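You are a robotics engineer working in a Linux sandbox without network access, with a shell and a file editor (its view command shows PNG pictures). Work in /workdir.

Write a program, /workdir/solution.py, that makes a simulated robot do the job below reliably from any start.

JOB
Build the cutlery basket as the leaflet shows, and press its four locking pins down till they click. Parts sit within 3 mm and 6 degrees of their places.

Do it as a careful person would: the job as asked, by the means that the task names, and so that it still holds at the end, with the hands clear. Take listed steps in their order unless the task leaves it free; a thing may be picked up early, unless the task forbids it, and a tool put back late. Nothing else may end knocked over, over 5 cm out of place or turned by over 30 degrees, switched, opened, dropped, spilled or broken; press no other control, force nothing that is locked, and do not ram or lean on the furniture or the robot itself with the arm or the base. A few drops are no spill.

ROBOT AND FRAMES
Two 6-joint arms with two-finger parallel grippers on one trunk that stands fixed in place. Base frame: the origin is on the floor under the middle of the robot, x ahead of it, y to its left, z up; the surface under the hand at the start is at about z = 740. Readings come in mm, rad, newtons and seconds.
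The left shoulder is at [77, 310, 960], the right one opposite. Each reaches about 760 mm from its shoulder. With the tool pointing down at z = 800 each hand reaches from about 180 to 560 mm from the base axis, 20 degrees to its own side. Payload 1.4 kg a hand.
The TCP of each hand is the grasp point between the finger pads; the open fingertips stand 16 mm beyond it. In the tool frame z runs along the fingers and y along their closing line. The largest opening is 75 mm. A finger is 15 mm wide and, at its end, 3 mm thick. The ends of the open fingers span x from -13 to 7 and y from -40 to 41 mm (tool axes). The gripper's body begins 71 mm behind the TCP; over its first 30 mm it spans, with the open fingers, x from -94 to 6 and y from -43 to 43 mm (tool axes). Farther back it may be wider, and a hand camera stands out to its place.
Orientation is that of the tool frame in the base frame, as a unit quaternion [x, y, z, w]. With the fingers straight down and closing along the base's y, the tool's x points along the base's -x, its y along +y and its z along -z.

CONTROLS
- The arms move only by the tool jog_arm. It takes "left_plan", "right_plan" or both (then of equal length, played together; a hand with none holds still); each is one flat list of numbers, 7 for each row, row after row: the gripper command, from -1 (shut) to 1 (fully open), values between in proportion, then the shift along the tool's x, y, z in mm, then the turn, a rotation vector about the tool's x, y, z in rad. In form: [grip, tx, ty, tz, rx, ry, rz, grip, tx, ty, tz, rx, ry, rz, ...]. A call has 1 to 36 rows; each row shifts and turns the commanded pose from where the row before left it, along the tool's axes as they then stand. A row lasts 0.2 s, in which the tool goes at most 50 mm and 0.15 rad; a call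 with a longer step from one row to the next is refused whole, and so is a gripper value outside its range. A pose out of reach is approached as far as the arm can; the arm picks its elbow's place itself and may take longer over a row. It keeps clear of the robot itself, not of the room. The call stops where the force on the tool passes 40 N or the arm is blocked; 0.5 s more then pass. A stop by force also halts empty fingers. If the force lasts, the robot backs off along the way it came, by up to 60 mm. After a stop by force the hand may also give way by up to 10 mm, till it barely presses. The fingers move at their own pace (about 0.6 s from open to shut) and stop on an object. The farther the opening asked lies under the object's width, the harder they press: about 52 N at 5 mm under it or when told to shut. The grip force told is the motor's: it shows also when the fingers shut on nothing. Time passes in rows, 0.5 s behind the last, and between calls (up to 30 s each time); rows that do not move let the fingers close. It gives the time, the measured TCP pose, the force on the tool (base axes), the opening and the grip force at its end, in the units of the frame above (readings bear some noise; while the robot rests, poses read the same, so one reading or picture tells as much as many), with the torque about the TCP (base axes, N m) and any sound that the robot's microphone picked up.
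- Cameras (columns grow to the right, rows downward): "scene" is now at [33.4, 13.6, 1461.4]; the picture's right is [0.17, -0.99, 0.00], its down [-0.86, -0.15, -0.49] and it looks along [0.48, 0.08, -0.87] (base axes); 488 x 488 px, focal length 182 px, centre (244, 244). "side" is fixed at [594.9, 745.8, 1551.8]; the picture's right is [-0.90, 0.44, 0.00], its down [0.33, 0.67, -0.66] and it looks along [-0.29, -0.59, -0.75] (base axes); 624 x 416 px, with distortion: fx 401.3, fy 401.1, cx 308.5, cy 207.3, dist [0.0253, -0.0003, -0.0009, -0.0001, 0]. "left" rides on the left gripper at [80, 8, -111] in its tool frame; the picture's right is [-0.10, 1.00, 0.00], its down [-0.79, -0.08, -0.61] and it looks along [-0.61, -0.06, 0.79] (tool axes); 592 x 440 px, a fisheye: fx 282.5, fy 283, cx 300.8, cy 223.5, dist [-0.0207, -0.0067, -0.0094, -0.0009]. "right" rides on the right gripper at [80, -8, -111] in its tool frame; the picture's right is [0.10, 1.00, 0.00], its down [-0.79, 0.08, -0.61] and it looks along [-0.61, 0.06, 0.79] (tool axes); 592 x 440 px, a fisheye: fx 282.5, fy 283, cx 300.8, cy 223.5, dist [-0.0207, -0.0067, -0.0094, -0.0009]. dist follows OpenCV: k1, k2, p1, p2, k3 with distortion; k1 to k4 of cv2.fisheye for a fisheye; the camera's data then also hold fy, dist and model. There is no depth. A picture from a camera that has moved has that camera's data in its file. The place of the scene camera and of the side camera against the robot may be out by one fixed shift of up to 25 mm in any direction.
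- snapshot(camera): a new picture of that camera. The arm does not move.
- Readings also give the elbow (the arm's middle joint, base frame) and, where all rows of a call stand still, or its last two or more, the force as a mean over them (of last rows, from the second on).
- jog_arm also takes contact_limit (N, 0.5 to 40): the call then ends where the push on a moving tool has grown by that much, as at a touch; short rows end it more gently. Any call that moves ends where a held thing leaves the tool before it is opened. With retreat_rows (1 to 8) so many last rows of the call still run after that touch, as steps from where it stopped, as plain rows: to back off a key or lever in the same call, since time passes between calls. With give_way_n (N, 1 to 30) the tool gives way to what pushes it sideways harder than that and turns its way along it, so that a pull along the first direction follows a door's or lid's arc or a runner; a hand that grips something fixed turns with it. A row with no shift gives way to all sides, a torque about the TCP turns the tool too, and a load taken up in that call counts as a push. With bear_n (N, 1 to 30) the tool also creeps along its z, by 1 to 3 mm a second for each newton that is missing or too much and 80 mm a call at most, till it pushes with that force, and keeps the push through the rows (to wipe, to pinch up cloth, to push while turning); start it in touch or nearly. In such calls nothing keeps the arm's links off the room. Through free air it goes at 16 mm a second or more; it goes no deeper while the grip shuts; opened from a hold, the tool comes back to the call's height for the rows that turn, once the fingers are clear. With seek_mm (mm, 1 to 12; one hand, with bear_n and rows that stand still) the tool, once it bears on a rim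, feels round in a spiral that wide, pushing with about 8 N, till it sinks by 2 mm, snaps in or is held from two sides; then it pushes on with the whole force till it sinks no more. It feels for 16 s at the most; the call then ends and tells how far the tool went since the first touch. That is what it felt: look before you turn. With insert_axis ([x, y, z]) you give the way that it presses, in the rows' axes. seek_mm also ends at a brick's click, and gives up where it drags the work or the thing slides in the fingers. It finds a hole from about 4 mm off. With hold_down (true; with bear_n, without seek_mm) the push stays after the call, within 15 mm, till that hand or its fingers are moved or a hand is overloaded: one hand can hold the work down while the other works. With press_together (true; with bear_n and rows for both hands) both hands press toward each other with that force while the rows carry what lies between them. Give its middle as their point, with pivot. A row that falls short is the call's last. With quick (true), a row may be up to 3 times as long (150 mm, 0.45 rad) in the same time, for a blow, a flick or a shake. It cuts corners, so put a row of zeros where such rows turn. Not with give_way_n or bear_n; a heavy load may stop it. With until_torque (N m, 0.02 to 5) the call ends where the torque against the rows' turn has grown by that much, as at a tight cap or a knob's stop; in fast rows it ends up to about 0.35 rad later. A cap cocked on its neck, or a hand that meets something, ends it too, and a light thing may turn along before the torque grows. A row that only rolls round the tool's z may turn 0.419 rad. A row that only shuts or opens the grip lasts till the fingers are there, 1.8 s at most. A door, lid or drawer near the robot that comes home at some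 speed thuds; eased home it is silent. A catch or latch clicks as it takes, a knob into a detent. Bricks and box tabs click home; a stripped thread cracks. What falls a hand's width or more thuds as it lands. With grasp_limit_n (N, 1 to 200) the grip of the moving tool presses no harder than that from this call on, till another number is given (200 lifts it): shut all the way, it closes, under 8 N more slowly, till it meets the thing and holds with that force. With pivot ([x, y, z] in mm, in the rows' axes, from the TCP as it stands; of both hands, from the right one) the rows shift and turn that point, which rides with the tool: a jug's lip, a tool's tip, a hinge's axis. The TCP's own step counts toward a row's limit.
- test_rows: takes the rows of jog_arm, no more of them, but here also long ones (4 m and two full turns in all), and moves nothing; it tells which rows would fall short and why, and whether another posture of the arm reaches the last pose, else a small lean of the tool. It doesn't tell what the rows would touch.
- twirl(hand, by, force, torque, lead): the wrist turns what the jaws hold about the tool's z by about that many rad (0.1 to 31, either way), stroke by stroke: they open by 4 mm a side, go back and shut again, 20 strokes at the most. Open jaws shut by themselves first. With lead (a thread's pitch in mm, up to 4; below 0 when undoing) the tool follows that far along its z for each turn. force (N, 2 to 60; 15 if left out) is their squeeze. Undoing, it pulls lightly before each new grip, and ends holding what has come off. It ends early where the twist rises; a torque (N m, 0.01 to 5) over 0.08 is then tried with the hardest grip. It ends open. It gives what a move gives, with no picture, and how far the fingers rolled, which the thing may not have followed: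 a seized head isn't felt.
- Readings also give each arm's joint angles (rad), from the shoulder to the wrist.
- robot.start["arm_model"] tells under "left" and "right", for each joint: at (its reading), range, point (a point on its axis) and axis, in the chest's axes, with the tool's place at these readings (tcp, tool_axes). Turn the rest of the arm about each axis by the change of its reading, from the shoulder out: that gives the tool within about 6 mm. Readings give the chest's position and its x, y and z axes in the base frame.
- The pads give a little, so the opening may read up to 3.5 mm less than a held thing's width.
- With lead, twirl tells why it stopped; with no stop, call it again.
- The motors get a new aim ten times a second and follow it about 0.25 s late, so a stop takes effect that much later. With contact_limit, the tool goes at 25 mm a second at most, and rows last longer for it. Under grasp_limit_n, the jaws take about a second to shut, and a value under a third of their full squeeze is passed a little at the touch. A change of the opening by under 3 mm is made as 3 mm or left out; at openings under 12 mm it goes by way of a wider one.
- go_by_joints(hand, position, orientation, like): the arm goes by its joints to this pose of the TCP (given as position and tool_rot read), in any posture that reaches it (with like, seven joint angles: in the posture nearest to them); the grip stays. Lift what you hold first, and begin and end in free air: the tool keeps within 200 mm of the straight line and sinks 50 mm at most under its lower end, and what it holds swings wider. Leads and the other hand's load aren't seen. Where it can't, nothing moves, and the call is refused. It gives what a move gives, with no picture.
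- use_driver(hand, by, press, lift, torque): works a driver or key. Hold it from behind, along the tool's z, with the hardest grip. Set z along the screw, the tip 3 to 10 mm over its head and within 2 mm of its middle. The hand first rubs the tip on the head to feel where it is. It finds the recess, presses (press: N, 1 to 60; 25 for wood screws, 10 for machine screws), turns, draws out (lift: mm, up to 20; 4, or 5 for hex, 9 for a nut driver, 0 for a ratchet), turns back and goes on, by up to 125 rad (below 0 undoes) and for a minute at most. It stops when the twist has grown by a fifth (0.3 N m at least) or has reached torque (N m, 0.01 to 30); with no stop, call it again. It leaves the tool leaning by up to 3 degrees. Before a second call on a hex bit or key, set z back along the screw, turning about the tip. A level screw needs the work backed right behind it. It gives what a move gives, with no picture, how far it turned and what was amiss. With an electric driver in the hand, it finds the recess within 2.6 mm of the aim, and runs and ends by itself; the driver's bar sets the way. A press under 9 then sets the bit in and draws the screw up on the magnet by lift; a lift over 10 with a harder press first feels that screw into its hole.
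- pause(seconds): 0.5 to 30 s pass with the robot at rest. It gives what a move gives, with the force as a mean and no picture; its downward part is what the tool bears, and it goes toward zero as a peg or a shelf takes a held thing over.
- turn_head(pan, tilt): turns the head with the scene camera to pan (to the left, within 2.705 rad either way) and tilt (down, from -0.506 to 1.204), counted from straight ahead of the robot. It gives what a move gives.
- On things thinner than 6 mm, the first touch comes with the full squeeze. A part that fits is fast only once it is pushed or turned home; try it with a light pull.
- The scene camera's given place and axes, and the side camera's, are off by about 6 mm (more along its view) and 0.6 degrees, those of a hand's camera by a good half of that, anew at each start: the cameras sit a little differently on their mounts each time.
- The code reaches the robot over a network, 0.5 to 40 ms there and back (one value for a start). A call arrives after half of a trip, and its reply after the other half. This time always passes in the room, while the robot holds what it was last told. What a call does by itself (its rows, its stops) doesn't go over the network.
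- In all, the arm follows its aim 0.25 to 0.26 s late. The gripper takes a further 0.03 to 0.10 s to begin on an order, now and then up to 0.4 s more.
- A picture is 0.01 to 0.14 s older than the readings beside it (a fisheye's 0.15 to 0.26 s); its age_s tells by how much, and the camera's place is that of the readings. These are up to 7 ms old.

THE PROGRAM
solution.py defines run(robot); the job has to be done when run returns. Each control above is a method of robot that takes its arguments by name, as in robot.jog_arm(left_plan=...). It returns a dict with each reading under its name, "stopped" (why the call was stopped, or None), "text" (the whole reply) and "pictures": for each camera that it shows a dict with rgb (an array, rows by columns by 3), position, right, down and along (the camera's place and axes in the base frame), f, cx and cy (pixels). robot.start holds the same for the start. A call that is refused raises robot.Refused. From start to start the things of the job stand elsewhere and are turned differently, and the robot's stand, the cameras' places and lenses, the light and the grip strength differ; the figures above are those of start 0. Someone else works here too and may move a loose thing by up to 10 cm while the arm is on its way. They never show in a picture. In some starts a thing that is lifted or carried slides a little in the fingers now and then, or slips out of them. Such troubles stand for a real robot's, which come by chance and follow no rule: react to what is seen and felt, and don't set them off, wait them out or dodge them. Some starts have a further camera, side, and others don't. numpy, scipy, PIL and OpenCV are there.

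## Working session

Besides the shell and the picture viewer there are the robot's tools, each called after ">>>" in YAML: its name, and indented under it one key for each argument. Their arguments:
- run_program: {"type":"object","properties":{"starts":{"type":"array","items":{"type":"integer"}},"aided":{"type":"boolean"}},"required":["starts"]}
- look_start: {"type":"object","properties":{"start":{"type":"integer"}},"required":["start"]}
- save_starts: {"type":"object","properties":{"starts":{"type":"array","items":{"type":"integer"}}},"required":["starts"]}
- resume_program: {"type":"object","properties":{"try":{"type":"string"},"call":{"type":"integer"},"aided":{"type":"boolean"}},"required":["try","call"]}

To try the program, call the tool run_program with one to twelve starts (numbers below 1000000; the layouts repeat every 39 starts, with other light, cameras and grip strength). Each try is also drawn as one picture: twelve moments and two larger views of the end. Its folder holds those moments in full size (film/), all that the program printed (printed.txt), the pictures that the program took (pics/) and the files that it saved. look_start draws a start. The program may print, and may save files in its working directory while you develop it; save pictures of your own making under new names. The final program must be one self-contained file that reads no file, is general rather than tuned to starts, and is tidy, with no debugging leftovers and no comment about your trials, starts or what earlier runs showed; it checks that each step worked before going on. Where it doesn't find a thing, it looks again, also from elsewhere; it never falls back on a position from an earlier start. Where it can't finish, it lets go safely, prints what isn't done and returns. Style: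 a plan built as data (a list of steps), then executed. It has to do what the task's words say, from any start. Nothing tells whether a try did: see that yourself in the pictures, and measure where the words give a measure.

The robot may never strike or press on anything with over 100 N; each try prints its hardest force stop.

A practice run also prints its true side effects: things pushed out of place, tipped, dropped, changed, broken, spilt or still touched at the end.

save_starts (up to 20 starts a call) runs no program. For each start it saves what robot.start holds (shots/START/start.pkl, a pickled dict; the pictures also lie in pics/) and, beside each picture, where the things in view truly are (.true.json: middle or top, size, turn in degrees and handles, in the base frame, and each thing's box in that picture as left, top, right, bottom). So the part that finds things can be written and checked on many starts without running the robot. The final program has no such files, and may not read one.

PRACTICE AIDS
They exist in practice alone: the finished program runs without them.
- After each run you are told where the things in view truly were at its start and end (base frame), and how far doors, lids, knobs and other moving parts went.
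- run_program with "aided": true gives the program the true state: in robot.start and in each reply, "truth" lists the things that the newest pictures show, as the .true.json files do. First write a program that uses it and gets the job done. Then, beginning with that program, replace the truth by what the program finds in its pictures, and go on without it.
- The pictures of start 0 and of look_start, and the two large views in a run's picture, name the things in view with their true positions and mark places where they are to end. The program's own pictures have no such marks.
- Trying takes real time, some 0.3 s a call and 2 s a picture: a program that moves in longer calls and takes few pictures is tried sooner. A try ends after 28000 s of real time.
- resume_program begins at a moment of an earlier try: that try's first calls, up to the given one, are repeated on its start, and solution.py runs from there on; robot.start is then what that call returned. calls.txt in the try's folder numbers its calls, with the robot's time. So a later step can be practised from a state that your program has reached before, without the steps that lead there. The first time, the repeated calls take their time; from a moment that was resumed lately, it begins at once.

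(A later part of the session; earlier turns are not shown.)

```bash
cd /workdir; cat src/i_work.py src/j_job.py
```

```text
# ---------------------------------------------------------------- looking, taking and fitting

PARKED = np.array([-0.75, 0, 1.55, 1.3, 1.57, 0])
DODGES = [(0, 0), (0, 0), (1.3, 0), (-0.7, 1.1), (-0.7, -1.1), (1.1, 1.9), (-2.2, 0), (1.1, -1.9)]
FINGERTIP = np.array([PAD_X, 0, 15.5])
PADS = at(PAD_X, 0, 6)
SLIDE_DOUBT = np.array([1.0, 0.05, 1.0, 0.002, 0.018, 0.002])
COCKED_DOUBT = np.array([2.5, 0.7, 2.5, 0.05, 0.07, 0.05])
STRAY_DOUBTS = {**dict.fromkeys((*CARRIERS, "rail"), doubts(8, 0.1, 0.0003, 0.04)),
                **dict.fromkeys(("post", "pin"), doubts(4, 4, 0.18, 0.001))}


class Worker:
    """The skills of the two arms."""

    def __init__(self, robot):
        self.robot, self.world = robot, World()
        self.right, self.left = self.arms = [Arm(robot, side, self.world) for side in ("right", "left")]
        self.errand = None

    def other(self, arm):
        return self.left if arm is self.right else self.right

    def held(self, arm):
        return [thing for thing in self.world.things if thing.hand is arm]

    def cargo(self, arm):
        return [(thing.shape, thing.own_pose) for thing in self.held(arm)]

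    def obstacles(self, arm):
        return self.world.solids([arm, *self.held(arm)])

    def travel(self, arm, joints):
        if abs(joints - arm.joints).max() > 0.06:
            arm.glide(way_to(arm, joints, self.obstacles(arm), self.cargo(arm)))

    def park(self, arm):
        self.travel(arm, PARKED)

    def slacken(self, thing, amount):
        """The held thing may have slid in the fingers."""
        self.world.loosen(thing, amount * SLIDE_DOUBT, thing.hand.tool() @ PADS)

    def look(self, arm):
        """Takes a picture and fits all that it shows, the held things last."""
        world = self.world
        view = world.view_of(arm, self.robot.snapshot(camera=arm.side)["pictures"][arm.side])
        things = [thing for thing in world.things if not thing.hand and not thing.missing]
        rails = [rail for rail in world.of("rail") if rail in things and rail.base and rail.base.kind == "rail tray"]
        for thing in [thing for thing in things if not thing.base and thing.kind in STRAY_DOUBTS] + rails:
            world.reconsider(view, thing, STRAY_DOUBTS[thing.kind], 0.62)
        world.see(view, things)
        for thing in self.held(self.right) + self.held(self.left):
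            world.reconsider(view, thing, 8 * SLIDE_DOUBT, 0.42, thing.hand.tool() @ PADS)
            world.see(view, [thing])
            if thing.kind in FINDERS and thing.fit.points > 25 and thing.fit.support < 0.35:
                self.try_cocked(view, thing)
        return view

    def try_cocked(self, view, thing):
        """A round thing that doesn't show where it should may sit askew between the pads."""
        world, pose, cov = self.world, thing.own_pose, self.world.cov.copy()

        def backing(turn):
            cocked = PADS @ turned(turn) @ inverse(PADS) @ pose
            world.regrip(thing, cocked, adjoint(inverse(cocked) @ PADS) * COCKED_DOUBT)
            return world.backing([view], [thing]) - 0.25 * norm(turn)

        turns = combos(*[np.arange(-2, 3)] * 2) @ [0.14 * np.cross(Y, pose[:3, 2]), 0.2 * Y]
        if backing(max(turns, key=backing)) > 0.4:
            world.see(view, [thing])
        else:
            thing.own_pose, world.cov = pose, cov

    def look_at(self, arm, target, distance, **wishes):
        """A picture of a place, or None if the arm can't take one."""
        joints = vantage(arm, np.array(target, float), self.obstacles(arm), self.cargo(arm), distance, **wishes)
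        if joints is None:
            return None
        self.travel(arm, joints)
        return self.look(arm)

    def watch(self, arm, target):
        """Has the other hand's camera look at the work from the side; gives that arm in a list if it can."""
        own = unit((target - arm.camera()[:3, 3]) * [1, 1, 0])
        lower = Solids([(shape, moved(pose, -drop * Z)) for shape, pose in arm.parts() for drop in (-35, 10, 60)])
        try:
            seen = self.look_at(self.other(arm), target, 230, steepness=40 * DEG, keep_off=lower,
                                wish=lambda sights: 2 * dot(sights, own) ** 2)
        except Trouble:
            seen = None
        return [self.other(arm)] if seen else []

    def expect(self, thing):
        """The last picture must have shown the thing, or what rests on it."""
        fits = [rider.fit for rider in self.world.family(thing) if not rider.lost]
        if sum(fit.points * (fit.support - 0.38) for fit in fits) < -2:
            thing.lost = True
            raise Trouble(f"the {thing.kind} isn't where it was")

    def pinches(self, arm):
        return arm.gap == 0 and max(self.errand.width - 4.5, 1.5) < arm.opening < self.errand.width + 3

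    def hover(self, arm, goal, points, slack, watchers=()):
        """Comes to rest at a pose that depends on what is seen there, keeping higher till the arm gets it right."""
        error = 6.0
        for _ in range(5):
            spare = np.clip(1.5 * (error - 1), 0, 8)
            arm.run_in(raised(goal(), spare), points)
            error = norm(arm.miss(raised(goal(), spare), points) * [1, 1, 0.4]).max()
            for eye in (arm, *watchers):
                self.look(eye)
            if error < slack and norm(arm.miss(raised(goal(), spare), points)).max() < 3 * slack:
                break

    def take(self, errand):
        arm, thing, way, tips = errand.arm, errand.thing, HANDLING[errand.thing.kind], FINGERTIP[None]

        def goal(height=22):
            """However a round thing is seen to lean between the fingers, the tool leans as planned."""
            tool = thing.pose @ errand.grip
            lean = 0 if way.flat else rotvec(tool[:3, :3].T @ planned[:3, :3])[1]
            return raised(tool @ PADS @ turned(lean * Y) @ inverse(PADS), height)

        self.errand, arm.gap = errand, errand.gap
        self.world.turn_over(thing, errand.turn)
        planned = thing.pose @ errand.grip
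        self.park(self.other(arm))
        self.travel(arm, arm.joints_for(goal(HOVER + 15))[0])
        self.world.loosen(thing, doubts(0.5, 0.2, 0.003 if way.flat else 0.025, 0.003) * (1 if thing.base else 2))
        self.look(arm)
        self.expect(thing)
        thing.misses.append(goal(0))
        self.hover(arm, goal, tips, np.clip((errand.gap - errand.width) / 7, 0.9, 1.8))
        self.expect(thing)
        arm.run_in(goal(), tips, 22)
        if norm(arm.miss(goal(0), tips)).max() > 6.5:
            raise Trouble(f"the fingers don't get round the {thing.kind}")
        arm.grip(0)
        if not self.pinches(arm):
            raise Trouble(f"the fingers have missed the {thing.kind}")
        thing.haunts = [seat_of(thing), errand.seat]
        thing.misses.pop()
        self.world.hand_over(thing, arm, np.zeros(6))
        self.centre(thing, errand.grip)
        self.lift(arm, way.lift, () if thing.haunts[0].base else (8, 16, 32))

    def centre(self, thing, grip):
        """The pads have set the thing straight between them."""
        pose, flat = thing.own_pose, HANDLING[thing.kind].flat
        axis = pose[:3, :3] @ (grip[:3, 1] if flat else Z)
        turn = np.cross(axis, Y if flat else unit(axis * [1, 0, 1]))
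        pivot = at(*apply(pose @ grip, (PAD_X, 0, 6)))
        pose = moved(pivot @ turned(turn) @ inverse(pivot) @ pose, -pivot[1, 3] * Y)
        spread = adjoint(inverse(pose) @ pivot) * [1.0, 0.3, 0.7, 0.012, 0.025, 0.012]
        self.world.regrip(thing, pose, spread * (4 if thing.kind == "basket" else 1))

    def lift(self, arm, height, reaches):
        """Goes up, and aside by one of the reaches where something overhangs."""
        shifts = np.vstack([0 * X] + [reach * spins(8)[:, :3, 0] for reach in reaches])
        heights = np.append(np.linspace(5, 35, 7), np.linspace(36, height, 6))
        steps = np.outer(heights, Z) + np.minimum(heights / 20, 1)[:, None] * shifts[:, None]
        paths, margins = arm.joints_for(moved(arm.tool(), steps))
        gaps = clearance(arm, paths, arm.opening, self.obstacles(arm), self.cargo(arm))
        costs = (np.maximum(9 - gaps, 0) ** 2).mean(1) + 0.3 * norm(shifts) + 100 * (margins.min(1) < 0.02)
        arm.glide(paths[costs.argmin()], 20)

    def carry(self, arm, thing, seat, gap):
        """Brings the held thing over a seat; gives the turn in which it will sit there."""
        way = HANDLING[thing.kind]
        turn, _ = Stances(arm, seat.pose, way.upright_turns, inverse(thing.own_pose)[None], [gap], seat.depth + HOVER,
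                          self.world.solids([*self.arms, thing])).best(0)
        if turn is None:
            raise Trouble(f"the {arm.side} arm can't reach the seat of the {thing.kind}")
        turn = way.upright_turns[turn]
        self.park(self.other(arm))
        self.travel(arm, arm.joints_for(moved(seat.pose @ turn @ inverse(thing.own_pose), (seat.depth + HOVER) * Z))[0])
        if not self.pinches(arm):
            raise Trouble(f"the {thing.kind} has slipped out")
        self.slacken(thing, 1.5)
        self.look(arm)
        if seat.base:
            self.expect(seat.base)
        return turn

    def set_down(self, arm, thing, seat, gap):
        """Puts the held basket down on the table, without much care for its place."""
        turn = self.carry(arm, thing, Seat(None, seat.pose), gap)
        arm.slide(moved(seat.pose @ turn @ self.errand.grip, -3 * Z), 8)
        landed = at(*thing.place[:2], TABLE, yaw_of(thing.pose))
        arm.grip(gap)
        self.world.put(thing, landed, doubts(5, 0.2, 0.0005, 0.03))
        thing.haunts = []
        arm.rise(HOVER + 15)
        self.look(arm)
        self.expect(thing)

    def fit_in(self, arm, thing, seat, gap):
        """Slides the held thing into a seat, trying a little to each side where it meets the rim."""
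        way, turn = HANDLING[thing.kind], self.carry(arm, thing, seat, gap)

        def goal(height, dodge=(0, 0)):
            return moved(seat.pose @ turn @ inverse(thing.own_pose), (*dodge, height))

        def points():
            return apply(thing.own_pose, way.points) if seat.catch else PADS[None, :3, 3]

        def watch():
            return self.watch(arm, apply(goal(seat.depth), points()).mean(0) + (30 if seat.proud else 10) * Z)

        def sinks(depth):
            arm.push(3, points().mean(0))
            self.slacken(thing, 0.5)
            if seat.base:
                self.world.loosen(seat.base, doubts(0.6, 0.05, 0.0003, 0.003))
            for eye in [arm] + watchers:
                self.look(eye)
            return -arm.miss(goal(seat.depth - depth), points())[:, 2].min() < 2.5

        def slides():
            arm.push(0, points().mean(0), rests=0)
            arm.slide(goal(seat.depth - 20), 10)
            return sinks(16)

        watchers = watch() if seat.proud else []
        for attempt, dodge in enumerate(DODGES):
            self.hover(arm, lambda: goal(seat.depth + 6, dodge), points(), 0.9, watchers if seat.proud else ())
            if seat.catch and not watchers and (attempt or self.world.doubt(thing, seat.base, way.points)[:2].max() > 0.7):
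                watchers = watch()
            arm.run_in(goal(seat.depth + 1, dodge), points(), 1 + seat.catch)
            if sinks(seat.catch) and (not seat.proud or slides()) or not seat.catch:
                break
            arm.rise(seat.depth + 20 + arm.miss(goal(0), points())[:, 2].max())
            self.slacken(thing, 1.5)
            for eye in watchers:
                self.look(eye)
        else:
            raise Trouble(f"the {thing.kind} won't go in")
        if seat.catch:
            arm.push(0 if seat.proud else 3, points().mean(0), rests=0)
            arm.slide(goal(-1), 10)
            arm.push(way.force, points().mean(0))
        arm.push(0, points().mean(0))
        self.let_go(arm, thing, seat, turn, gap)
        for eye in watchers + [arm]:
            self.look(eye)
        self.expect(thing)
        if not seat.catch:
            self.look_across(arm, thing)

    def let_go(self, arm, thing, seat, turn, gap):
        """A seat that has caught a thing tells its place better than the hand does."""
        if seat.catch:
            height = seat.misfit(thing)[:, 2].mean() - seat.proud
            self.world.put(thing, moved(seat.pose @ turn, np.clip(height, -seat.proud, seat.depth) * Z), doubts(0.4, 2.5, 0.012, 0.003), seat.base)
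            self.world.loosen(seat.base, doubts(1.5, 0.05, 0.0003, 0.006))
        else:
            self.world.hand_over(thing, None, doubts(3, 3, 0.1, 0.001))
        thing.haunts = []
        arm.grip(gap)
        arm.rise(HOVER)

    def look_across(self, arm, thing):
        """A look from the side tells how a loose post or pin leans."""
        self.world.loosen(thing, doubts(1, 1, 0.06, 0.001))
        if self.look_at(arm, thing.place, 210, steepness=50 * DEG, wish=lambda sights: 6 * (sights[:, :2] @ thing.pose[:2, 2]) ** 2):
            self.expect(thing)

    def deliver(self, seat):
        errand = self.errand
        (self.set_down if errand.thing.kind == "basket" else self.fit_in)(errand.arm, errand.thing, seat, errand.gap)

    def transfer(self, things, seats, limit=np.inf):
        """Takes one of the things to one of the seats; tells whether a hand can do that at a cost under the limit."""
        errand = best_errand(self.world, things, seats, limit) if things and seats else None
        if errand:
            self.take(errand)
            self.deliver(errand.seat)
        return bool(errand)

    def press_stance(self, thing, place):
        """The arm and the tool's pose to press on a place, and the fingertips' corner that touches it."""
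        tilts = np.array([0, -12, 12, -24, 24, -36, 36]) * DEG
        corners = FINGERTIP + np.outer(2 - 5 * np.sign(tilts), X)
        grips = turned(tilts[:, None] * Y) @ DOWN @ frame(origin=-corners)
        options = []
        for arm in self.arms:
            stances = Stances(arm, at(*place), spins(12), grips, 0 * tilts, HOVER, self.world.solids([*self.arms, thing]))
            for grip, corner in enumerate(corners):
                turn, cost = stances.best(grip)
                options.append((cost + 0.4 * grip, arm, stances.poses[grip, turn or 0], corner))
        cost, *stance = min(options, key=lambda option: option[0])
        if cost == np.inf:
            raise Trouble(f"no hand can press on the {thing.kind}")
        return stance

    def press(self, thing, seat, end, forces):
        """Presses one end of a thing down its seat with the shut fingertips, harder and harder till it snaps."""
        spot = HANDLING[thing.kind].spots[end]
        arm, pose, tip = self.press_stance(thing, apply(thing.pose, spot))
        stance = moved(pose, -apply(thing.pose, spot))

        def goal(height):
            return moved(stance, apply(thing.pose, spot) + height * Z)

        self.park(self.other(arm))
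        arm.gap = 40
        self.travel(arm, arm.joints_for(goal(HOVER))[0])
< truncated lines 309-424 >
... """Finds the posts: those in the rack, then those that lie or stand about."""
        world, tray = self.world, self.rail_tray
        views = self.scan(self.right, apply(tray.pose, [(-50, 60, 0), (70, 60, 0)])[:, :2], 250, [slab(822)])
        for seat in self.free(self.rack_seats(), "post"):
            score, pose = try_shape(views + self.views[:4], SHAPES["post"], seat.pose, POST_DOUBT, Solids(self.known()))
            for post in self.lost("post")[:int(score > 0.48 and norm(pose[:3, 3] - seat.pose[:3, 3]) < 5)]:
                world.put(post, seat.pose, doubts(0.7, 0.3, 0.01, 0.001), tray)
                post.lost = False
        for view in views:
            world.see(view, [post for post in world.of("post") if not post.lost])
        self.search("post", tray.place[:2] + (25, 50), (215, 170), views)

    def search(self, kind, middle, reach, views):
        """Looks for the lost posts or pins round a place, and looks again where it is in doubt."""
        reach = np.add(reach, 50 * min(self.setbacks, 3))
        low, high = np.maximum(middle - reach, NEAR_EDGE), np.minimum(middle + reach, FAR_EDGE)
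        targets = low + (high - low) * [(0.15, 0.28), (0.15, 0.8), (0.5, 0.8), (0.82, 0.8), (0.82, 0.28)]
        for bar, steepness in ((0.75, 90), (0.68, 65), (0.55, 90)):
            lost = self.lost(kind)
            if not lost:
                return
            for arm, own in ((self.right, targets[:, 1] < 150), (self.left, targets[:, 1] >= 150)):
                views = views + self.scan(arm, targets[own], 250, [slab(822)], steepness=steepness * DEG)
            found = FINDERS[kind](views, low, high, self.known())[:len(lost) + 1]
            for thing, (score, pose) in zip(lost, found):
                if score > bar:
                    self.world.put(thing, pose, doubts(2, 2.5, 0.05, 0.001))
                    thing.lost, thing.haunts, thing.misses = False, [], []
            targets = np.array([pose[:2, 3] for score, pose in found if score <= bar] or [middle])
        if self.lost(kind):
            raise Trouble(f"a {kind} isn't found")

    def rack_seats(self):
        return [Seat(self.rail_tray, at(x, POST_RACK_Y, POST_RACK_HIGH + SHOULDER_AT), SPIGOT, 7) for x in RACK_HOLES]

    def stages(self, kind):
        """Places to put a post or pin down for a better grip: leaning on the rail or the pin rack, or lying in the open."""
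        tray, solids = self.rail_tray, self.world.solids(self.arms)
        if kind == "post":
            leaning = [at(x, 80, 25.5) @ turned(-64 * DEG * X) for x in RACK_HOLES]
            leaning += [at(-112, y, 25.5) @ turned(-64 * DEG * Y) for y in (-62, 62)]
            lying, headings = at(z=POST_RADIUS) @ turned(90 * DEG * Y), spins(8)[:4]
        else:
            feet = [at(x, -108, 7, 90 * DEG) for x in (-50, 0, 50)] + [at(-159, PIN_RACK_Y, 7), at(159, PIN_RACK_Y, 7, np.pi)]
            leaning = [foot @ turned(55.5 * DEG * Y) for foot in feet]
            lying, headings = at(-60, 0, PIN_RADIUS) @ turned(84.7 * DEG * Y), spins(8)
        stages = [Seat(tray, pose) for pose in leaning if all(
            norm(thing.place - (tray.pose @ pose)[:3, 3]) > 32 for thing in self.world.of(kind))]
        spots = tray.place * [1, 1, 0] + combos(np.arange(-110, 140, 12), np.arange(190, 520, 12), [TABLE])
        room = np.minimum(solids.distance(spots + 12 * Z), 90) - abs(spots[:, 1]) / 20
        return stages + [Seat(None, at(*spots[room.argmax()]) @ heading @ lying) for heading in headings if room.max() > 35]

    def seats(self, kind):
        """The basket's seats for a kind of part, those farthest from the robot first."""
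        basket, top = self.basket, BASKET_HIGH + 2 * SHOULDER_AT
        return sorted({
            "long divider": [Seat(basket, at(0, y, FLOOR), BASKET_HIGH - FLOOR, 9) for y in LONG_SLOTS],
            "short divider": [Seat(basket, at(x, 0, FLOOR, np.pi / 2), BASKET_HIGH - FLOOR, 9) for x in SHORT_SLOTS],
            "post": [Seat(basket, at(*corner, BASKET_HIGH + SHOULDER_AT), SPIGOT, 7) for corner in CORNERS],
            "rail": [Seat(basket, at(z=top), SPIGOT, 7)],
            "pin": [Seat(basket, at(*corner, top + RAIL_HIGH + HEAD_HIGH - PIN_LONG + PIN_PROUD),
                         PIN_LONG - HEAD_HIGH - PIN_PROUD - 1.5, 8, PIN_PROUD) for corner in CORNERS],
        }[kind], key=lambda seat: -seat.pose[0, 3])

    def free(self, seats, kind):
        return [seat for seat in seats if not any(map(seat.holds, self.world.of(kind)))]

    def spare(self, seats, kind):
        return [thing for thing in self.world.of(kind) if not any(seat.holds(thing) for seat in seats)]

    def fill(self, things, seats, limits):
        """Takes one of the things to a seat, or puts it down where it can be gripped better; tells whether it could."""
        kind, stages = things[0].kind, []
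        for limit in limits:
            if self.transfer(things, seats[:1], limit) or self.transfer(things, seats[1:], limit):
                return True
            if kind in FINDERS and not stages:
                stages = self.stages(kind)
                for stage in stages:
                    onward = best_errand(self.world, [Thing(kind, stage.pose, None, None)], seats[:2], 18)
                    stage.toll = onward.cost / 2 if onward else np.inf
            if self.transfer(things, [stage for stage in stages if stage.toll < limit], 0.9 * limit):
                return True
        return False

    def gather_posts(self, count, limits):
        """Stands loose posts in the rack till it holds so many, or none of them can be taken at these costs."""
        rack = self.rack_seats()
        for _ in range(6):
            loose = self.spare(rack, "post")
            if len(loose) <= 4 - count or not self.fill(loose, self.free(rack, "post"), limits):
                return

    def building_sites(self):
        """Places for the basket, the handiest first; None stands for where it is."""
        basket = self.basket
        front = min(apply(tray.pose, np.insert(combos((-1, 1), (-1, 1)) * TRAY_HALF, 2, 0, axis=1))[:, 0].min()
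                    for tray in self.world.of("rail tray", "divider tray"))
        sites = np.array([at(x, y, TABLE, yaw) for x, y, yaw in combos(
            np.arange(320, 560, 15), basket.place[1] + np.arange(-75, 76, 15), np.arange(-60, 120, 15) * DEG)])
        rim = apply(sites, basket.shape.edges[np.isclose(basket.shape.edges[:, 2], 0.7), :3][::2] + 6 * Z)
        sites, rim = (each[rim[..., 0].min(1) > max(front - 10, 225)] for each in (sites, rim))
        sites = sites[self.world.solids([*self.arms, basket]).distance(rim).min(1) > 12]
        sites = np.vstack([[basket.pose], sites[np.argsort(sites[:, 0, 3])][:250]])
        turns = wrap(np.arctan2(sites[:, 1, 0], sites[:, 0, 0]) - yaw_of(basket.pose), np.pi)
        costs = 1.0 + norm(sites[:, :3, 3] - basket.place) / 200 + abs(turns)
        costs[0] = -1.0
        for post in self.spare(self.rack_seats(), "post"):
            gaps = norm(np.maximum(abs(apply(inverse(sites), [post.place])[:, 0, :2]) - BASKET_HALF, 0))
            costs += np.maximum(110 - gaps, 0) / 12
        for kind in ("long divider", "short divider", "rail", "pin"):
            way, starts = HANDLING[kind], np.array([thing.pose for thing in self.world.of(kind)])
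            picks = [way.costs + reach_costs(arm, way, starts, way.lift).max(0) for arm in self.arms]
            for seat in self.seats(kind):
                costs += np.min([(pick + reach_costs(arm, way, sites @ seat.offset, seat.depth + HOVER)).min(1)
                                 for arm, pick in zip(self.arms, picks)], 0)
        return [sites[i] if i else None for i in np.argsort(costs)[:8]]

    def bring_basket(self):
        for site in self.building_sites():
            if site is None or self.transfer([self.basket], [Seat(None, site)]):
                return

    def install(self, kind, count):
        """Fits parts of a kind till the basket holds so many."""
        seats = self.seats(kind)
        for _ in range(5):
            free, spare = self.free(seats, kind), self.spare(seats, kind)
            if len(seats) - len(free) >= count:
                return self.settle(kind) if kind != "pin" else None
            if not self.fill(spare, free, COST_LIMITS):
                spare[self.setbacks % len(spare)].lost = True
                raise Trouble(f"no hand can take a {kind} to its seat")
        raise Trouble(f"the {kind} doesn't stay in its seat")

    def seated(self, kind):
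        return [(thing, seat) for seat in self.seats(kind) for thing in self.world.of(kind) if seat.holds(thing)]

    def settle(self, kind):
        """Presses down what stands too high."""
        for thing, seat in self.seated(kind):
            for _ in range(4):
                heights = seat.misfit(thing)[:, 2]
                if heights.max() < 2.5:
                    break
                self.press(thing, seat, heights.argmax(), PRESS_FORCES[:2 + self.setbacks])
            else:
                raise Trouble(f"the {kind} doesn't go right down")

    def lock_pins(self, count):
        """Presses pins down till so many have clicked."""
        for pin, seat in self.seated("pin")[:count]:
            if not pin.locked:
                self.press(pin, seat, 0, PRESS_FORCES)
                pin.locked |= pin.fit.used and seat.misfit(pin)[0, 2] < 1 and self.setbacks > 0
                if not pin.locked:
                    raise Trouble("a pin hasn't clicked")

    def inspect(self):
        """Looks at the finished basket from both sides."""
        for arm in self.arms:
            self.park(self.other(arm))
            self.look_at(arm, self.basket.place + 100 * Z, 280, steepness=65 * DEG)
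        for kind in ("long divider", "short divider", "post", "rail", "pin"):
            if self.free(self.seats(kind), kind):
                raise Trouble(f"a {kind} is out of its seat")
            self.settle(kind)

    def withdraw(self):
        for arm in self.arms:
            self.park(arm)

    def look_round(self, thing, haunts):
        """Pictures from above and aslant of the places where a lost thing has been."""
        places = [thing.place[:2]]
        for seat in haunts:
            if min(norm(seat.pose[:2, 3] - place) for place in places) > 80:
                places.append(seat.pose[:2, 3])
        top = max(apply(rider.pose, rider.shape.balls()[:, :3])[:, 2].max() for rider in self.world.family(thing.root))
        unseen, views = [slab(822 if thing.haunts else max(822, top + 15))], []
        for arm in sorted(self.arms, key=lambda arm: 300 * len(self.held(arm)) - arm.outward * thing.place[1]):
            for steepness in (90, 55) if len(views) < 2 else ():
                views += self.scan(arm, np.array(places), 300 if thing.root.kind in CARRIERS else 250, unseen, steepness=steepness * DEG)
        if not views:
            raise Trouble(f"no camera can look for the {thing.kind}")
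        return views

    def find_again(self, thing):
        """Looks for a lost thing where it has been, and then round about."""
        world, root, haunts = self.world, thing.root, thing.haunts or [seat_of(thing)]
        views = self.look_round(thing, haunts)
        if root is not thing and world.backing(views, [root]) < 0.45:
            sweep(world, views, root, seat_of(root), SHIFT_REACH)
        reaches = (0,) if thing.kind in FINDERS else (0, SHIFT_REACH)
        if any(sweep(world, views, thing, seat, reach) for reach in reaches for seat in haunts):
            thing.lost, thing.haunts = False, []
        elif thing.kind in FINDERS:
            places = np.array([thing.place[:2]] + [seat.pose[:2, 3] for seat in haunts])
            self.search(thing.kind, places.mean(0), np.ptp(places, axis=0) / 2 + SHIFT_REACH + 20, views)
        else:
            raise Trouble(f"the {thing.kind} is lost")
        for view in views:
            world.see(view, world.family(thing.root))

    def recover(self):
        """Frees the arms, finds what is lost, and fits or puts back what a hand still holds."""
        for arm in self.arms:
            for thing in self.held(arm):
                if not self.pinches(arm):
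                    self.world.hand_over(thing, None, np.zeros(6))
                    thing.lost = True
            if not self.held(arm):
                arm.grip(max(arm.gap, 32))
            if clearance(arm, arm.joints, arm.gap, self.world.solids(self.arms + self.held(arm)), self.cargo(arm)) < 12:
                arm.rise(40)
            arm.reset_aim()
        if self.setbacks > 1:
            self.world.mistrust()
        for thing in self.world.things:
            if thing.lost:
                self.find_again(thing)
        if self.errand and self.errand.thing.hand:
            self.deliver(self.errand.seat if self.setbacks < 3 else self.errand.thing.haunts[0])

    def attempt(self, step, *arguments):
        """Tries a step till it has worked; tells whether it has."""
        for self.setbacks in range(7):
            try:
                if self.setbacks:
                    self.recover()
                step(self, *arguments)
                return True
            except (Trouble, self.robot.Refused) as trouble:
                print(f"Setback: {trouble}")
        return False

    def give_up(self):
        """Lowers what a hand still holds till it rests, lets go and withdraws."""
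        for arm in self.arms:
            for thing in self.held(arm):
                for _ in range(60):
                    goal = moved(arm.tool(), -8 * Z)
                    arm.slide(goal)
                    if norm(arm.miss(goal, FINGERTIP)) > 5:
                        break
                self.world.hand_over(thing, None, np.zeros(6))
                arm.grip(40)
                arm.rise(50)
        self.withdraw()


PARTS = (("long divider", 2), ("short divider", 3), ("post", 4), ("rail", 1), ("pin", 4))
PLAN = [
    ("find the basket, the trays and their parts", Job.survey),
    ("find the posts", Job.count_posts),
    *((f"rack post {count} if it is easy to take", Job.gather_posts, count, COST_LIMITS[:2]) for count in range(1, 5)),
    ("bring the basket within reach", Job.bring_basket),
    *((f"rack post {count}", Job.gather_posts, count, COST_LIMITS) for count in range(1, 5)),
    *((f"fit {kind} {count} of {total}", Job.install, kind, count) for kind, total in PARTS for count in range(1, total + 1)),
    *((f"press pin {count} of 4 till it clicks", Job.lock_pins, count) for count in range(1, 5)),
    ("check the basket", Job.inspect),
    ("take the hands away", Job.withdraw),
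]


def run(robot):
    job = Job(robot)
    for done, (_, *step) in enumerate(PLAN):
        if not job.attempt(*step):
            print("Not done: " + "; ".join(text for text, *_ in PLAN[done:]))
            job.attempt(Job.give_up)
            return
    print("The basket is built and its four pins are locked.")
```

```bash
cd /workdir; sed -n 290,340p src/i_work.py; sed -n 1,90p src/j_job.py
```

```text
                turn, cost = stances.best(grip)
                options.append((cost + 0.4 * grip, arm, stances.poses[grip, turn or 0], corner))
        cost, *stance = min(options, key=lambda option: option[0])
        if cost == np.inf:
            raise Trouble(f"no hand can press on the {thing.kind}")
        return stance

    def press(self, thing, seat, end, forces):
        """Presses one end of a thing down its seat with the shut fingertips, harder and harder till it snaps."""
        spot = HANDLING[thing.kind].spots[end]
        arm, pose, tip = self.press_stance(thing, apply(thing.pose, spot))
        stance = moved(pose, -apply(thing.pose, spot))

        def goal(height):
            return moved(stance, apply(thing.pose, spot) + height * Z)

        self.park(self.other(arm))
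        arm.gap = 40
        self.travel(arm, arm.joints_for(goal(HOVER))[0])
        self.look(arm)
        thing.haunts = [seat]
        self.expect(thing)
        arm.grip(0)
        for _ in range(3):
            arm.run_in(goal(8), tip[None])
            if norm(arm.miss(goal(8), tip)) < 2:
                break
        arm.run_in(goal(2), tip[None], 7)
        arm.heard, forces, sunk, travel = "", list(forces), 0.0, max(seat.misfit(thing)[end, 2], 0)
        while forces and "snap" not in arm.heard:
            arm.push(forces[0], tip, rests=0)
            arm.slide(goal(-min(sunk + 14, travel + 2)), 4)
            *aside, depth = arm.miss(goal(0), tip)
            if np.hypot(*aside) > 11 or depth > travel + 10:
                break
            forces, sunk = forces[int(depth < sunk + 3):], max(depth, sunk)
        thing.locked |= "snap" in arm.heard
        thing.own_pose = moved(thing.pose, -(travel if thing.locked else min(sunk, travel)) * Z)
        self.world.loosen(thing, doubts(0.3, 3, 0.005, 0.003))
        self.world.loosen(thing.root, doubts(1, 0.05, 0.0003, 0.004))
        arm.push(0, tip, rests=0)
        arm.rise(HOVER + arm.miss(goal(0), tip)[2])
        arm.grip(40)
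        self.look(arm)
        self.expect(thing)
        thing.haunts = []


# ---------------------------------------------------------------- the job

LOOKS = {"right": [(330, -350), (500, -350), (500, -50), (350, -50)], "left": [(330, 300), (500, 300), (450, 100)]}
NEAR_EDGE, FAR_EDGE, SHIFT_REACH = (200, -650), (800, 600), 104
PIN_PROUD = 40.0
PRESS_FORCES = (9, 14, 19, 24, 30)
COST_LIMITS = (14, 20, np.inf)


def slab(top):
    """Stands for whatever may lie on the table unseen."""
    shape = Shape(DARK)
    shape.solid((0, -900, 700), (1200, 900, top))
    return shape, np.eye(4)


class Job(Worker):
    """The steps of the job.  Each does only what is still missing, so it can be tried again."""

    def __init__(self, robot):
        super().__init__(robot)
        self.dice, self.setbacks, self.views = np.random.default_rng(0), 0, []
        self.basket = self.rail_tray = None

    def scan(self, arm, targets, distance, unseen, **wishes):
        """Pictures of places on the table; after a setback they are taken from elsewhere."""
        if len(targets):
            self.park(self.other(arm))
        self.world.fixtures += unseen
        try:
            astray = self.dice.normal(size=(len(targets), 2)) * 25 * min(self.setbacks, 2)
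            views = [self.look_at(arm, (*target, TABLE + 20), distance, **wishes) for target in targets + astray]
        finally:
            del self.world.fixtures[1:]
        return [view for view in views if view]

    def survey(self):
        world = self.world
        world.forget()
        unseen = [slab(850)] + [(SHAPES["leaflet"], at(530, y, TABLE) @ turned(LEAFLET_LEAN * Y)) for y in (-200, 200)]
        for arm in self.arms:
            arm.reset_aim()
        self.views = [view for arm in self.arms for view in self.scan(arm, LOOKS[arm.side], 330, unseen)]
        for kind in GUESSES:
            thing = world.add(kind, np.eye(4), np.ones(6))
            if not discover(world, self.views, thing):
                raise Trouble(f"the {kind} isn't found")
            if kind == "long divider":
                tray = self.add_tray("divider tray", thing, -CLIP_ROWS[1], doubts(1.5, 0.1, 0.0003, 0.01))
                for y in np.delete(CLIP_ROWS, 1):
                    world.add("long divider" if y < 0 else "short divider", tray.pose @ at(0, y, TRAY_FLOOR),
                              doubts(1.5, 0.3, 0.02, 0.01), tray)
                self.settle_rows(tray)
            if kind == "rail":
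                self.rail_tray = tray = self.add_tray("rail tray", thing, 0, doubts(2, 0.1, 0.0003, 0.02))
                for x in RACK_HOLES:
                    world.add("pin", tray.pose @ at(x, PIN_RACK_Y, 8), doubts(0.7, 0.5, 0.03, 0.001), tray)
            world.study(self.views, world.things[world.things.index(thing):])
        if min(world.backing([view], world.things) for view in self.views) < 0.4 - 0.08 * self.setbacks:
            raise Trouble("the pictures of the table don't agree")
        self.basket = world.of("basket")[0]
        for _ in range(4):
            world.add("post", self.rail_tray.pose @ at(25, 50), np.ones(6)).lost = True

    def add_tray(self, kind, part, y, sigmas):
        tray = self.world.add(kind, part.pose @ at(0, y, -TRAY_FLOOR), sigmas, part)
        part.base, tray.base = tray, None
        return tray

    def settle_rows(self, tray):
        """The divider that was found may be either of the two yellow ones."""
        options, scores = [tray.pose @ at(0, y) for y in CLIP_ROWS[1:4]], []
        for pose in options:
            self.world.put(tray, pose, doubts(3, 0.1, 0.0003, 0.015))
            scores.append(self.world.backing(self.views, self.world.family(tray)))
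        self.world.put(tray, options[np.argmax(scores)], doubts(4, 0.1, 0.0003, 0.02))
        for divider in self.world.family(tray):
            self.world.loosen(divider, doubts(1.2, 0, 0.015, 0.008))

    def known(self):
        return self.world.placed(self.arms)

    def lost(self, kind):
        return [thing for thing in self.world.of(kind) if thing.lost]

    def count_posts(self):
        """Finds the posts: those in the rack, then those that lie or stand about."""
        world, tray = self.world, self.rail_tray
        views = self.scan(self.right, apply(tray.pose, [(-50, 60, 0), (70, 60, 0)])[:, :2], 250, [slab(822)])
        for seat in self.free(self.rack_seats(), "post"):
```

```bash
cd /workdir; cat src/f_arm.py src/a_base.py
```

```text
# ---------------------------------------------------------------- moving an arm

STIFFNESS = np.array([80, 80, 80, 10, 10, 10]) * 1000.0
FRICTION = np.array([0.009, 0.021, 0.015, 0.013, 0.012, 0.009])
LEAST_RUN = np.array([0.012, 0.02, 0.025, 0.025, 0.02, 0.02])
RUN_UP, RUN_SHARES = 20.0, np.array([0.7, 0.4, 0.2, 0.08, 0.0])
WIDEST = 75.0


def strides(poses):
    """The shift and the turn from each pose to the next."""
    steps = inverse(poses[:-1]) @ poses[1:]
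    return np.hstack([steps[:, :3, 3], rotvec(steps[:, :3, :3])])


def raised(tool, height):
    """The tool's pose moved as nearly upward as the plane between its fingers allows."""
    return moved(tool, np.asarray(height)[..., None] * unit(Z - tool[..., 2:3, 1] * tool[..., :3, 1]))


class Arm(Hand):
    """The joints are springs with friction, so each one's aim has to lead it."""

    def __init__(self, robot, side, world):
        super().__init__(side, world, robot.start)
        self.robot, self.gap = robot, WIDEST
        self.lags, self.runs, self.heard = np.array([-FRICTION, FRICTION]), np.zeros(6), ""
        self.adopt(self.joints)

    def take_in(self, reply):
        for hand in self.world.hands:
            hand.read(reply)
        self.heard += reply["text"]
        self.reply = reply

    def adopt(self, joints):
        """The robot now aims at these joint angles."""
        self.aim, self.strain, self.command = joints.copy(), np.zeros(6), forward(self.side, joints)

    def reset_aim(self):
        """After a stop the robot's aim isn't known, and the lags that were learnt may be wrong."""
        self.lags = np.array([-FRICTION, FRICTION])
        for swing in (0, 0.06, 0.15):
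            self.adopt(self.joints - swing * np.eye(6)[0])
            with contextlib.suppress(self.robot.Refused):
                return self.take_in(self.robot.go_by_joints(
                    hand=self.side, position=self.command[:3, 3].tolist(), like=np.insert(self.aim, 2, 0).tolist(),
                    orientation=Rotation.from_matrix(self.command[:3, :3]).as_quat().tolist()))
        self.adopt(self.joints)

    def play(self, aims, rests=1):
        """Sends joint aims as rows, rounded as the robot takes them."""
        aims = np.vstack([self.aim, np.clip(np.reshape(aims, (-1, 6)), JOINT_LOW + 0.01, JOINT_HIGH - 0.01)])
        steps = strides(forward(self.side, aims))
        parts = np.ceil(np.maximum(norm(steps[:, :3]) / 45, norm(steps[:, 3:]) / 0.135) + 1e-9).astype(int)
        rows = []
        for aim in (aim for a, b, n in zip(aims, aims[1:], parts) for aim in np.linspace(a, b, n + 1)[1:]):
            step = strides(np.array([self.command, forward(self.side, aim)]))[0]
            rows.append(np.append(step[:3].round(1), step[3:].round(4)))
            self.command = nudged(self.command, rows[-1])
        rows = np.insert(np.reshape(rows + [np.zeros(6)] * rests, (-1, 6)), 0, 2 * self.gap / WIDEST - 1, axis=1)
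        for first in range(0, len(rows), 36):
            self.take_in(self.robot.jog_arm(**{self.side + "_plan": rows[first:first + 36].ravel().tolist()}))
            if self.reply["stopped"]:
                self.adopt(self.joints)
                raise Trouble(f"the {self.side} arm was {self.reply['stopped']}")
            if "out of reach" in self.reply["text"]:
                self.reset_aim()
                raise Trouble(f"the {self.side} arm fell short of its aim")
        self.aim = aims[-1]

    def lead(self):
        return self.aim - self.strain - self.joints

    def lag(self, step):
        return np.where(step > 0, self.lags[1], self.lags[0])

    def glide(self, path, pace=35.0):
        """Follows a path of joint angles, starting and ending gently; a push is kept up on the way."""
        path = np.vstack([self.joints, path])
        steps = strides(forward(self.side, path))
        done = np.cumsum([0, *np.maximum(norm(steps[:, :3]), 330 * norm(steps[:, 3:])) + 1e-6])
        marks = [0.0]
        while marks[-1] < done[-1]:
            marks.append(marks[-1] + min(pace, 5 + marks[-1], 2.5 + 0.45 * (done[-1] - marks[-1])))
        path = np.transpose([np.interp(marks, done, angles) for angles in path.T])
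        lead, aims = self.lead(), []
        for step, joints in zip(np.diff(path, axis=0), path[1:]):
            lead = lead + np.clip(abs(step) / 0.001 - 0.3, 0, 1) * (self.lag(step) - lead)
            aims.append(joints + lead + self.strain)
        self.play(aims, rests=2)

    def slide(self, goal, pace=20.0):
        """Takes the tool straight to a pose."""
        self.glide(self.joints_for(between(self.tool(), goal, np.linspace(0, 1, 9)[1:]))[0], pace)

    def rise(self, height):
        self.strain = np.zeros(6)
        self.slide(raised(self.tool(), height))

    def run_in(self, goal, points, beyond=0.0):
        """Comes down to a pose, or on past it, with all joints moving, so that none of them sticks.

        A run that ends at the pose tells how far the joints lag."""
        joints, margin = self.joints_for(goal)
        if margin < 0:
            raise Trouble(f"the {self.side} arm can't reach its goal")
        start = raised(goal, RUN_UP)
        back, signs = self.joints_for(start)[0] - joints, combos(*[(-1, 1)] * 6)
        for trend in (back, joints - self.joints_for(raised(goal, -RUN_UP))[0]):
            signs = np.where(abs(trend) < 0.25 * LEAST_RUN, signs, np.sign(trend))
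        runs = signs * np.maximum(abs(back), LEAST_RUN)
        astray = norm(apply(self.tool_at(joints + runs), points) - apply(start, points)).max(1)
        back = runs[(astray + 0.7 * (signs * self.runs < 0).sum(1)).argmin()]
        path = [joints + share * back for share in RUN_SHARES]
        path += [self.joints_for(raised(goal, -depth))[0] for depth in np.linspace(0, beyond, 1 + int(np.ceil(beyond / 2.5)))[1:]]
        self.runs, self.strain = back, np.zeros(6)
        self.play([joints + back + self.lag(back)] * 2 + list(path + self.lag(-back)), rests=2)
        if not beyond:
            error = joints - self.joints
            self.lags[(back < 0).astype(int), np.arange(6)] += np.where(abs(error) > 0.003, 0.8, 0.45) * error
            self.lags = np.clip(self.lags, [-FRICTION - 0.04, FRICTION - 0.04], [0.04 - FRICTION, FRICTION + 0.04])

    def torques(self, force, point):
        """What it takes of the joints to push down so hard with a point that rides with the tool."""
        joints = self.joints + self.errors[:6] + self.errors[6:12] * gravity_loads(self.side, self.joints)
        place = apply(forward(self.side, joints), point)
        return np.concatenate([-force * Z, np.cross(place, -force * Z)]) @ joint_motions(self.side, joints)

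    def push(self, force, point, rests=2):
        """Winds up the joints' springs till they push down with that force."""
        strain = self.torques(force, point) / STIFFNESS
        rows = 2 + int(abs(strain - self.strain).max() / 0.025)
        self.play(self.aim - self.strain + np.linspace(self.strain, strain, rows + 1)[1:], rests)
        self.strain = strain

    def grip(self, gap):
        self.gap = gap
        self.play([], rests=2)

    def miss(self, goal, points):
        """How far points that ride with the tool are from where the goal pose has them."""
        return apply(goal, points) - apply(self.tool(), points)


"""Builds the cutlery basket: dividers, corner posts, top rail and locking pins.

The arms' readings are only roughly true, so everything is measured with the hand
cameras.  A Kalman filter holds the poses of all things, of the parts in the fingers and
the errors of both arms, and fits the things' edges to every picture.  Lengths are in mm.
"""
import contextlib
import itertools
from dataclasses import dataclass

import cv2
import numpy as np
from scipy.spatial.transform import Rotation

TABLE = 740.0
X, Y, Z = np.eye(3)
DEG = np.pi / 180


class Trouble(Exception):
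    """A step did not work out."""


# ---------------------------------------------------------------- poses

def rot(vector):
    vector = np.array(vector, float)
    return Rotation.from_rotvec(vector.reshape(-1, 3)).as_matrix().reshape(vector.shape + (3,))


def rotvec(matrix):
    return Rotation.from_matrix(np.array(matrix)).as_rotvec()


def frame(axes=np.eye(3), origin=(0, 0, 0)):
    axes, origin = np.asarray(axes, float), np.asarray(origin, float)
    pose = np.zeros(np.broadcast_shapes(axes.shape[:-2], origin.shape[:-1]) + (4, 4))
    pose[..., :3, :3], pose[..., :3, 3], pose[..., 3, 3] = axes, origin, 1
    return pose


def at(x=0.0, y=0.0, z=0.0, yaw=0.0):
    return frame(rot(Z * yaw), (x, y, z))


def turned(vector):
    return frame(rot(vector))


def moved(pose, step):
    return frame(origin=step) @ pose


def inverse(pose):
    return np.linalg.inv(pose)


def apply(pose, points):
    return np.asarray(points, float) @ np.swapaxes(pose[..., :3, :3], -1, -2) + (
        pose[..., None, :3, 3] if pose.ndim > 2 else pose[:3, 3])


def yaw_of(pose):
    return np.arctan2(pose[1, 0], pose[0, 0])


def wrap(angle, period=2 * np.pi):
    return (angle + period / 2) % period - period / 2


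def norm(vectors):
    return np.linalg.norm(vectors, axis=-1)


def unit(vectors):
    vectors = np.asarray(vectors, float)
    return vectors / (norm(vectors)[..., None] + 1e-12)


def dot(a, b):
    return (a * b).sum(-1)


def angle_between(a, b):
    return np.arccos(np.clip(dot(unit(a), unit(b)), -1, 1))


def along(axis, origin=(0, 0, 0)):
    """Frames whose z is the given axis."""
    axis = unit(axis)
    side = unit(np.cross(np.where(abs(axis[..., 2:]) > 0.9, -X, Z), axis))
    return frame(np.stack([np.cross(side, axis), side, axis], -1), origin)


def adjoint(pose):
    """Turns a small motion in a frame's own axes into one about the base's origin."""
    axes = pose[..., :3, :3]
    return np.block([[axes, np.cross(pose[..., :3, 3:], axes, axis=-2)], [0 * axes, axes]])


def between(a, b, shares):
    shares = np.asarray(shares, float)[:, None]
    turn = rotvec(a[:3, :3].T @ b[:3, :3])
    return frame(a[:3, :3] @ rot(shares * turn), a[:3, 3] + shares * (b[:3, 3] - a[:3, 3]))


def combos(*lists):
    return np.array(list(itertools.product(*lists)), float)


# ---------------------------------------------------------------- kinematics

MIRROR = np.diag([1.0, -1.0, 1.0, 1.0])
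SHOULDER = np.array([60.0, -300.0, 960.1])
SHOULDER_OUT, UPPER_ARM, WRIST, HAND, TCP_OFFSET = 20.0, 264.0, 74.0, 166.3, 44.0
FOREARM, FOREARM_BEND = np.hypot(245, 60), np.arctan2(60, 245)
JOINT_LOW = np.array([-2.583, -1.536, 0.40, -1.536, 0.035, -2.059])
JOINT_HIGH = np.array([3.019, 2.059, 3.054, 1.536, 3.107, 2.059])


def sided(side, pose):
    """The left arm is the mirror image of the right one."""
    return MIRROR @ pose @ MIRROR if side == "left" else pose


def wrist_axes(swing, pitch, lean):
    out = np.stack([np.cos(swing), np.sin(swing), 0 * swing], -1)
    across = np.cross(Z, out)
    ahead = np.sin(pitch)[..., None] * out + np.cos(pitch)[..., None] * Z
    hinge = np.cross(across, ahead)
    sin, cos = np.sin(lean)[..., None], np.cos(lean)[..., None]
    return out, across, ahead, np.stack([hinge, sin * across - cos * ahead, sin * ahead + cos * across], -1)


def chain(side, q):
    """The tool's pose, and a point and the axis of each joint."""
    q = np.moveaxis(np.asarray(q, float), -1, 0)
    out, across, ahead, axes = wrist_axes(q[0], q[1] + q[2] + q[3], q[4])

    def link(length, angle):
        return length * (np.sin(angle)[..., None] * out + np.cos(angle)[..., None] * Z)

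    shoulder = SHOULDER + SHOULDER_OUT * out
    elbow = shoulder + link(UPPER_ARM, q[1])
    wrist = elbow + link(FOREARM, q[1] + q[2] - FOREARM_BEND)
    centre = wrist + WRIST * ahead
    tool = axes @ rot(q[5][..., None] * Z)
    pose = frame(tool, centre + HAND * tool[..., 2] + TCP_OFFSET * tool[..., 0])
    points = np.stack([SHOULDER + 0 * out, shoulder, elbow, wrist, centre, centre], -2)
    hinges = np.stack([Z + 0 * out, across, across, across, axes[..., 0], axes[..., 2]], -2)
    if side == "left":
        points, hinges = points * [1, -1, 1], hinges * [-1, 1, -1]
    return sided(side, pose), points, hinges


def forward(side, q):
    return chain(side, q)[0]


def joint_motions(side, q):
    """The motion about the base's origin that each joint gives (6 by 6)."""
    _, points, hinges = chain(side, q)
    return np.concatenate([np.cross(points, hinges), hinges], -1).swapaxes(-1, -2)


def solve_joints(side, pose):
    """Joint angles for tool poses, and how far (rad) they keep from the joints' ends."""
    pose = sided(side, pose)
    tool_x, tool_z = pose[..., :3, 0], pose[..., :3, 2]
    centre = pose[..., :3, 3] - HAND * tool_z - TCP_OFFSET * tool_x - SHOULDER
    swing = np.arctan2(centre[..., 1], centre[..., 0])
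    out = np.stack([np.cos(swing), np.sin(swing), 0 * swing], -1)
    pitch = np.arctan2(dot(tool_z, out), tool_z[..., 2]) % (2 * np.pi)
    lean = np.arccos(np.clip(dot(tool_z, np.cross(Z, out)), -1, 1))
    axes = wrist_axes(swing, pitch, lean)[3]
    roll = np.arctan2(dot(tool_x, axes[..., 1]), dot(tool_x, axes[..., 0]))
    reach = dot(centre, out) - SHOULDER_OUT - WRIST * np.sin(pitch)
    rise = centre[..., 2] - WRIST * np.cos(pitch)
    cos = (reach ** 2 + rise ** 2 - UPPER_ARM ** 2 - FOREARM ** 2) / (2 * UPPER_ARM * FOREARM)
    bend = np.arccos(np.clip(cos, -1, 1))
    lift = np.arctan2(reach, rise) - np.arctan2(FOREARM * np.sin(bend), UPPER_ARM + FOREARM * np.cos(bend))
    elbow = bend + FOREARM_BEND
    q = np.stack([swing, lift, elbow, pitch - lift - elbow, lean, roll], -1)
    return q, np.minimum(q - JOINT_LOW, JOINT_HIGH - q).min(-1) - np.maximum(cos - 1, 0)


def gravity_loads(side, q):
    """The weight's torque on each joint, in rough units (kg m)."""
    pose, points, hinges = chain(side, q)
    elbow, wrist, centre = (points[..., i, :] for i in (2, 3, 4))
    masses = [(2, 1.3, (points[..., 1, :] + elbow) / 2), (3, 1.0, (elbow + wrist) / 2), (4, 0.45, (wrist + centre) / 2),
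              (6, 0.8, centre + 60 * pose[..., :3, 2] + 8 * pose[..., :3, 0])]
    loads = np.zeros(np.shape(q))
    for joints, mass, place in masses:
        torque = dot(np.cross(place[..., None, :] - points, -Z), hinges)
        loads[..., :joints] += mass / 1000 * torque[..., :joints]
    return loads
```

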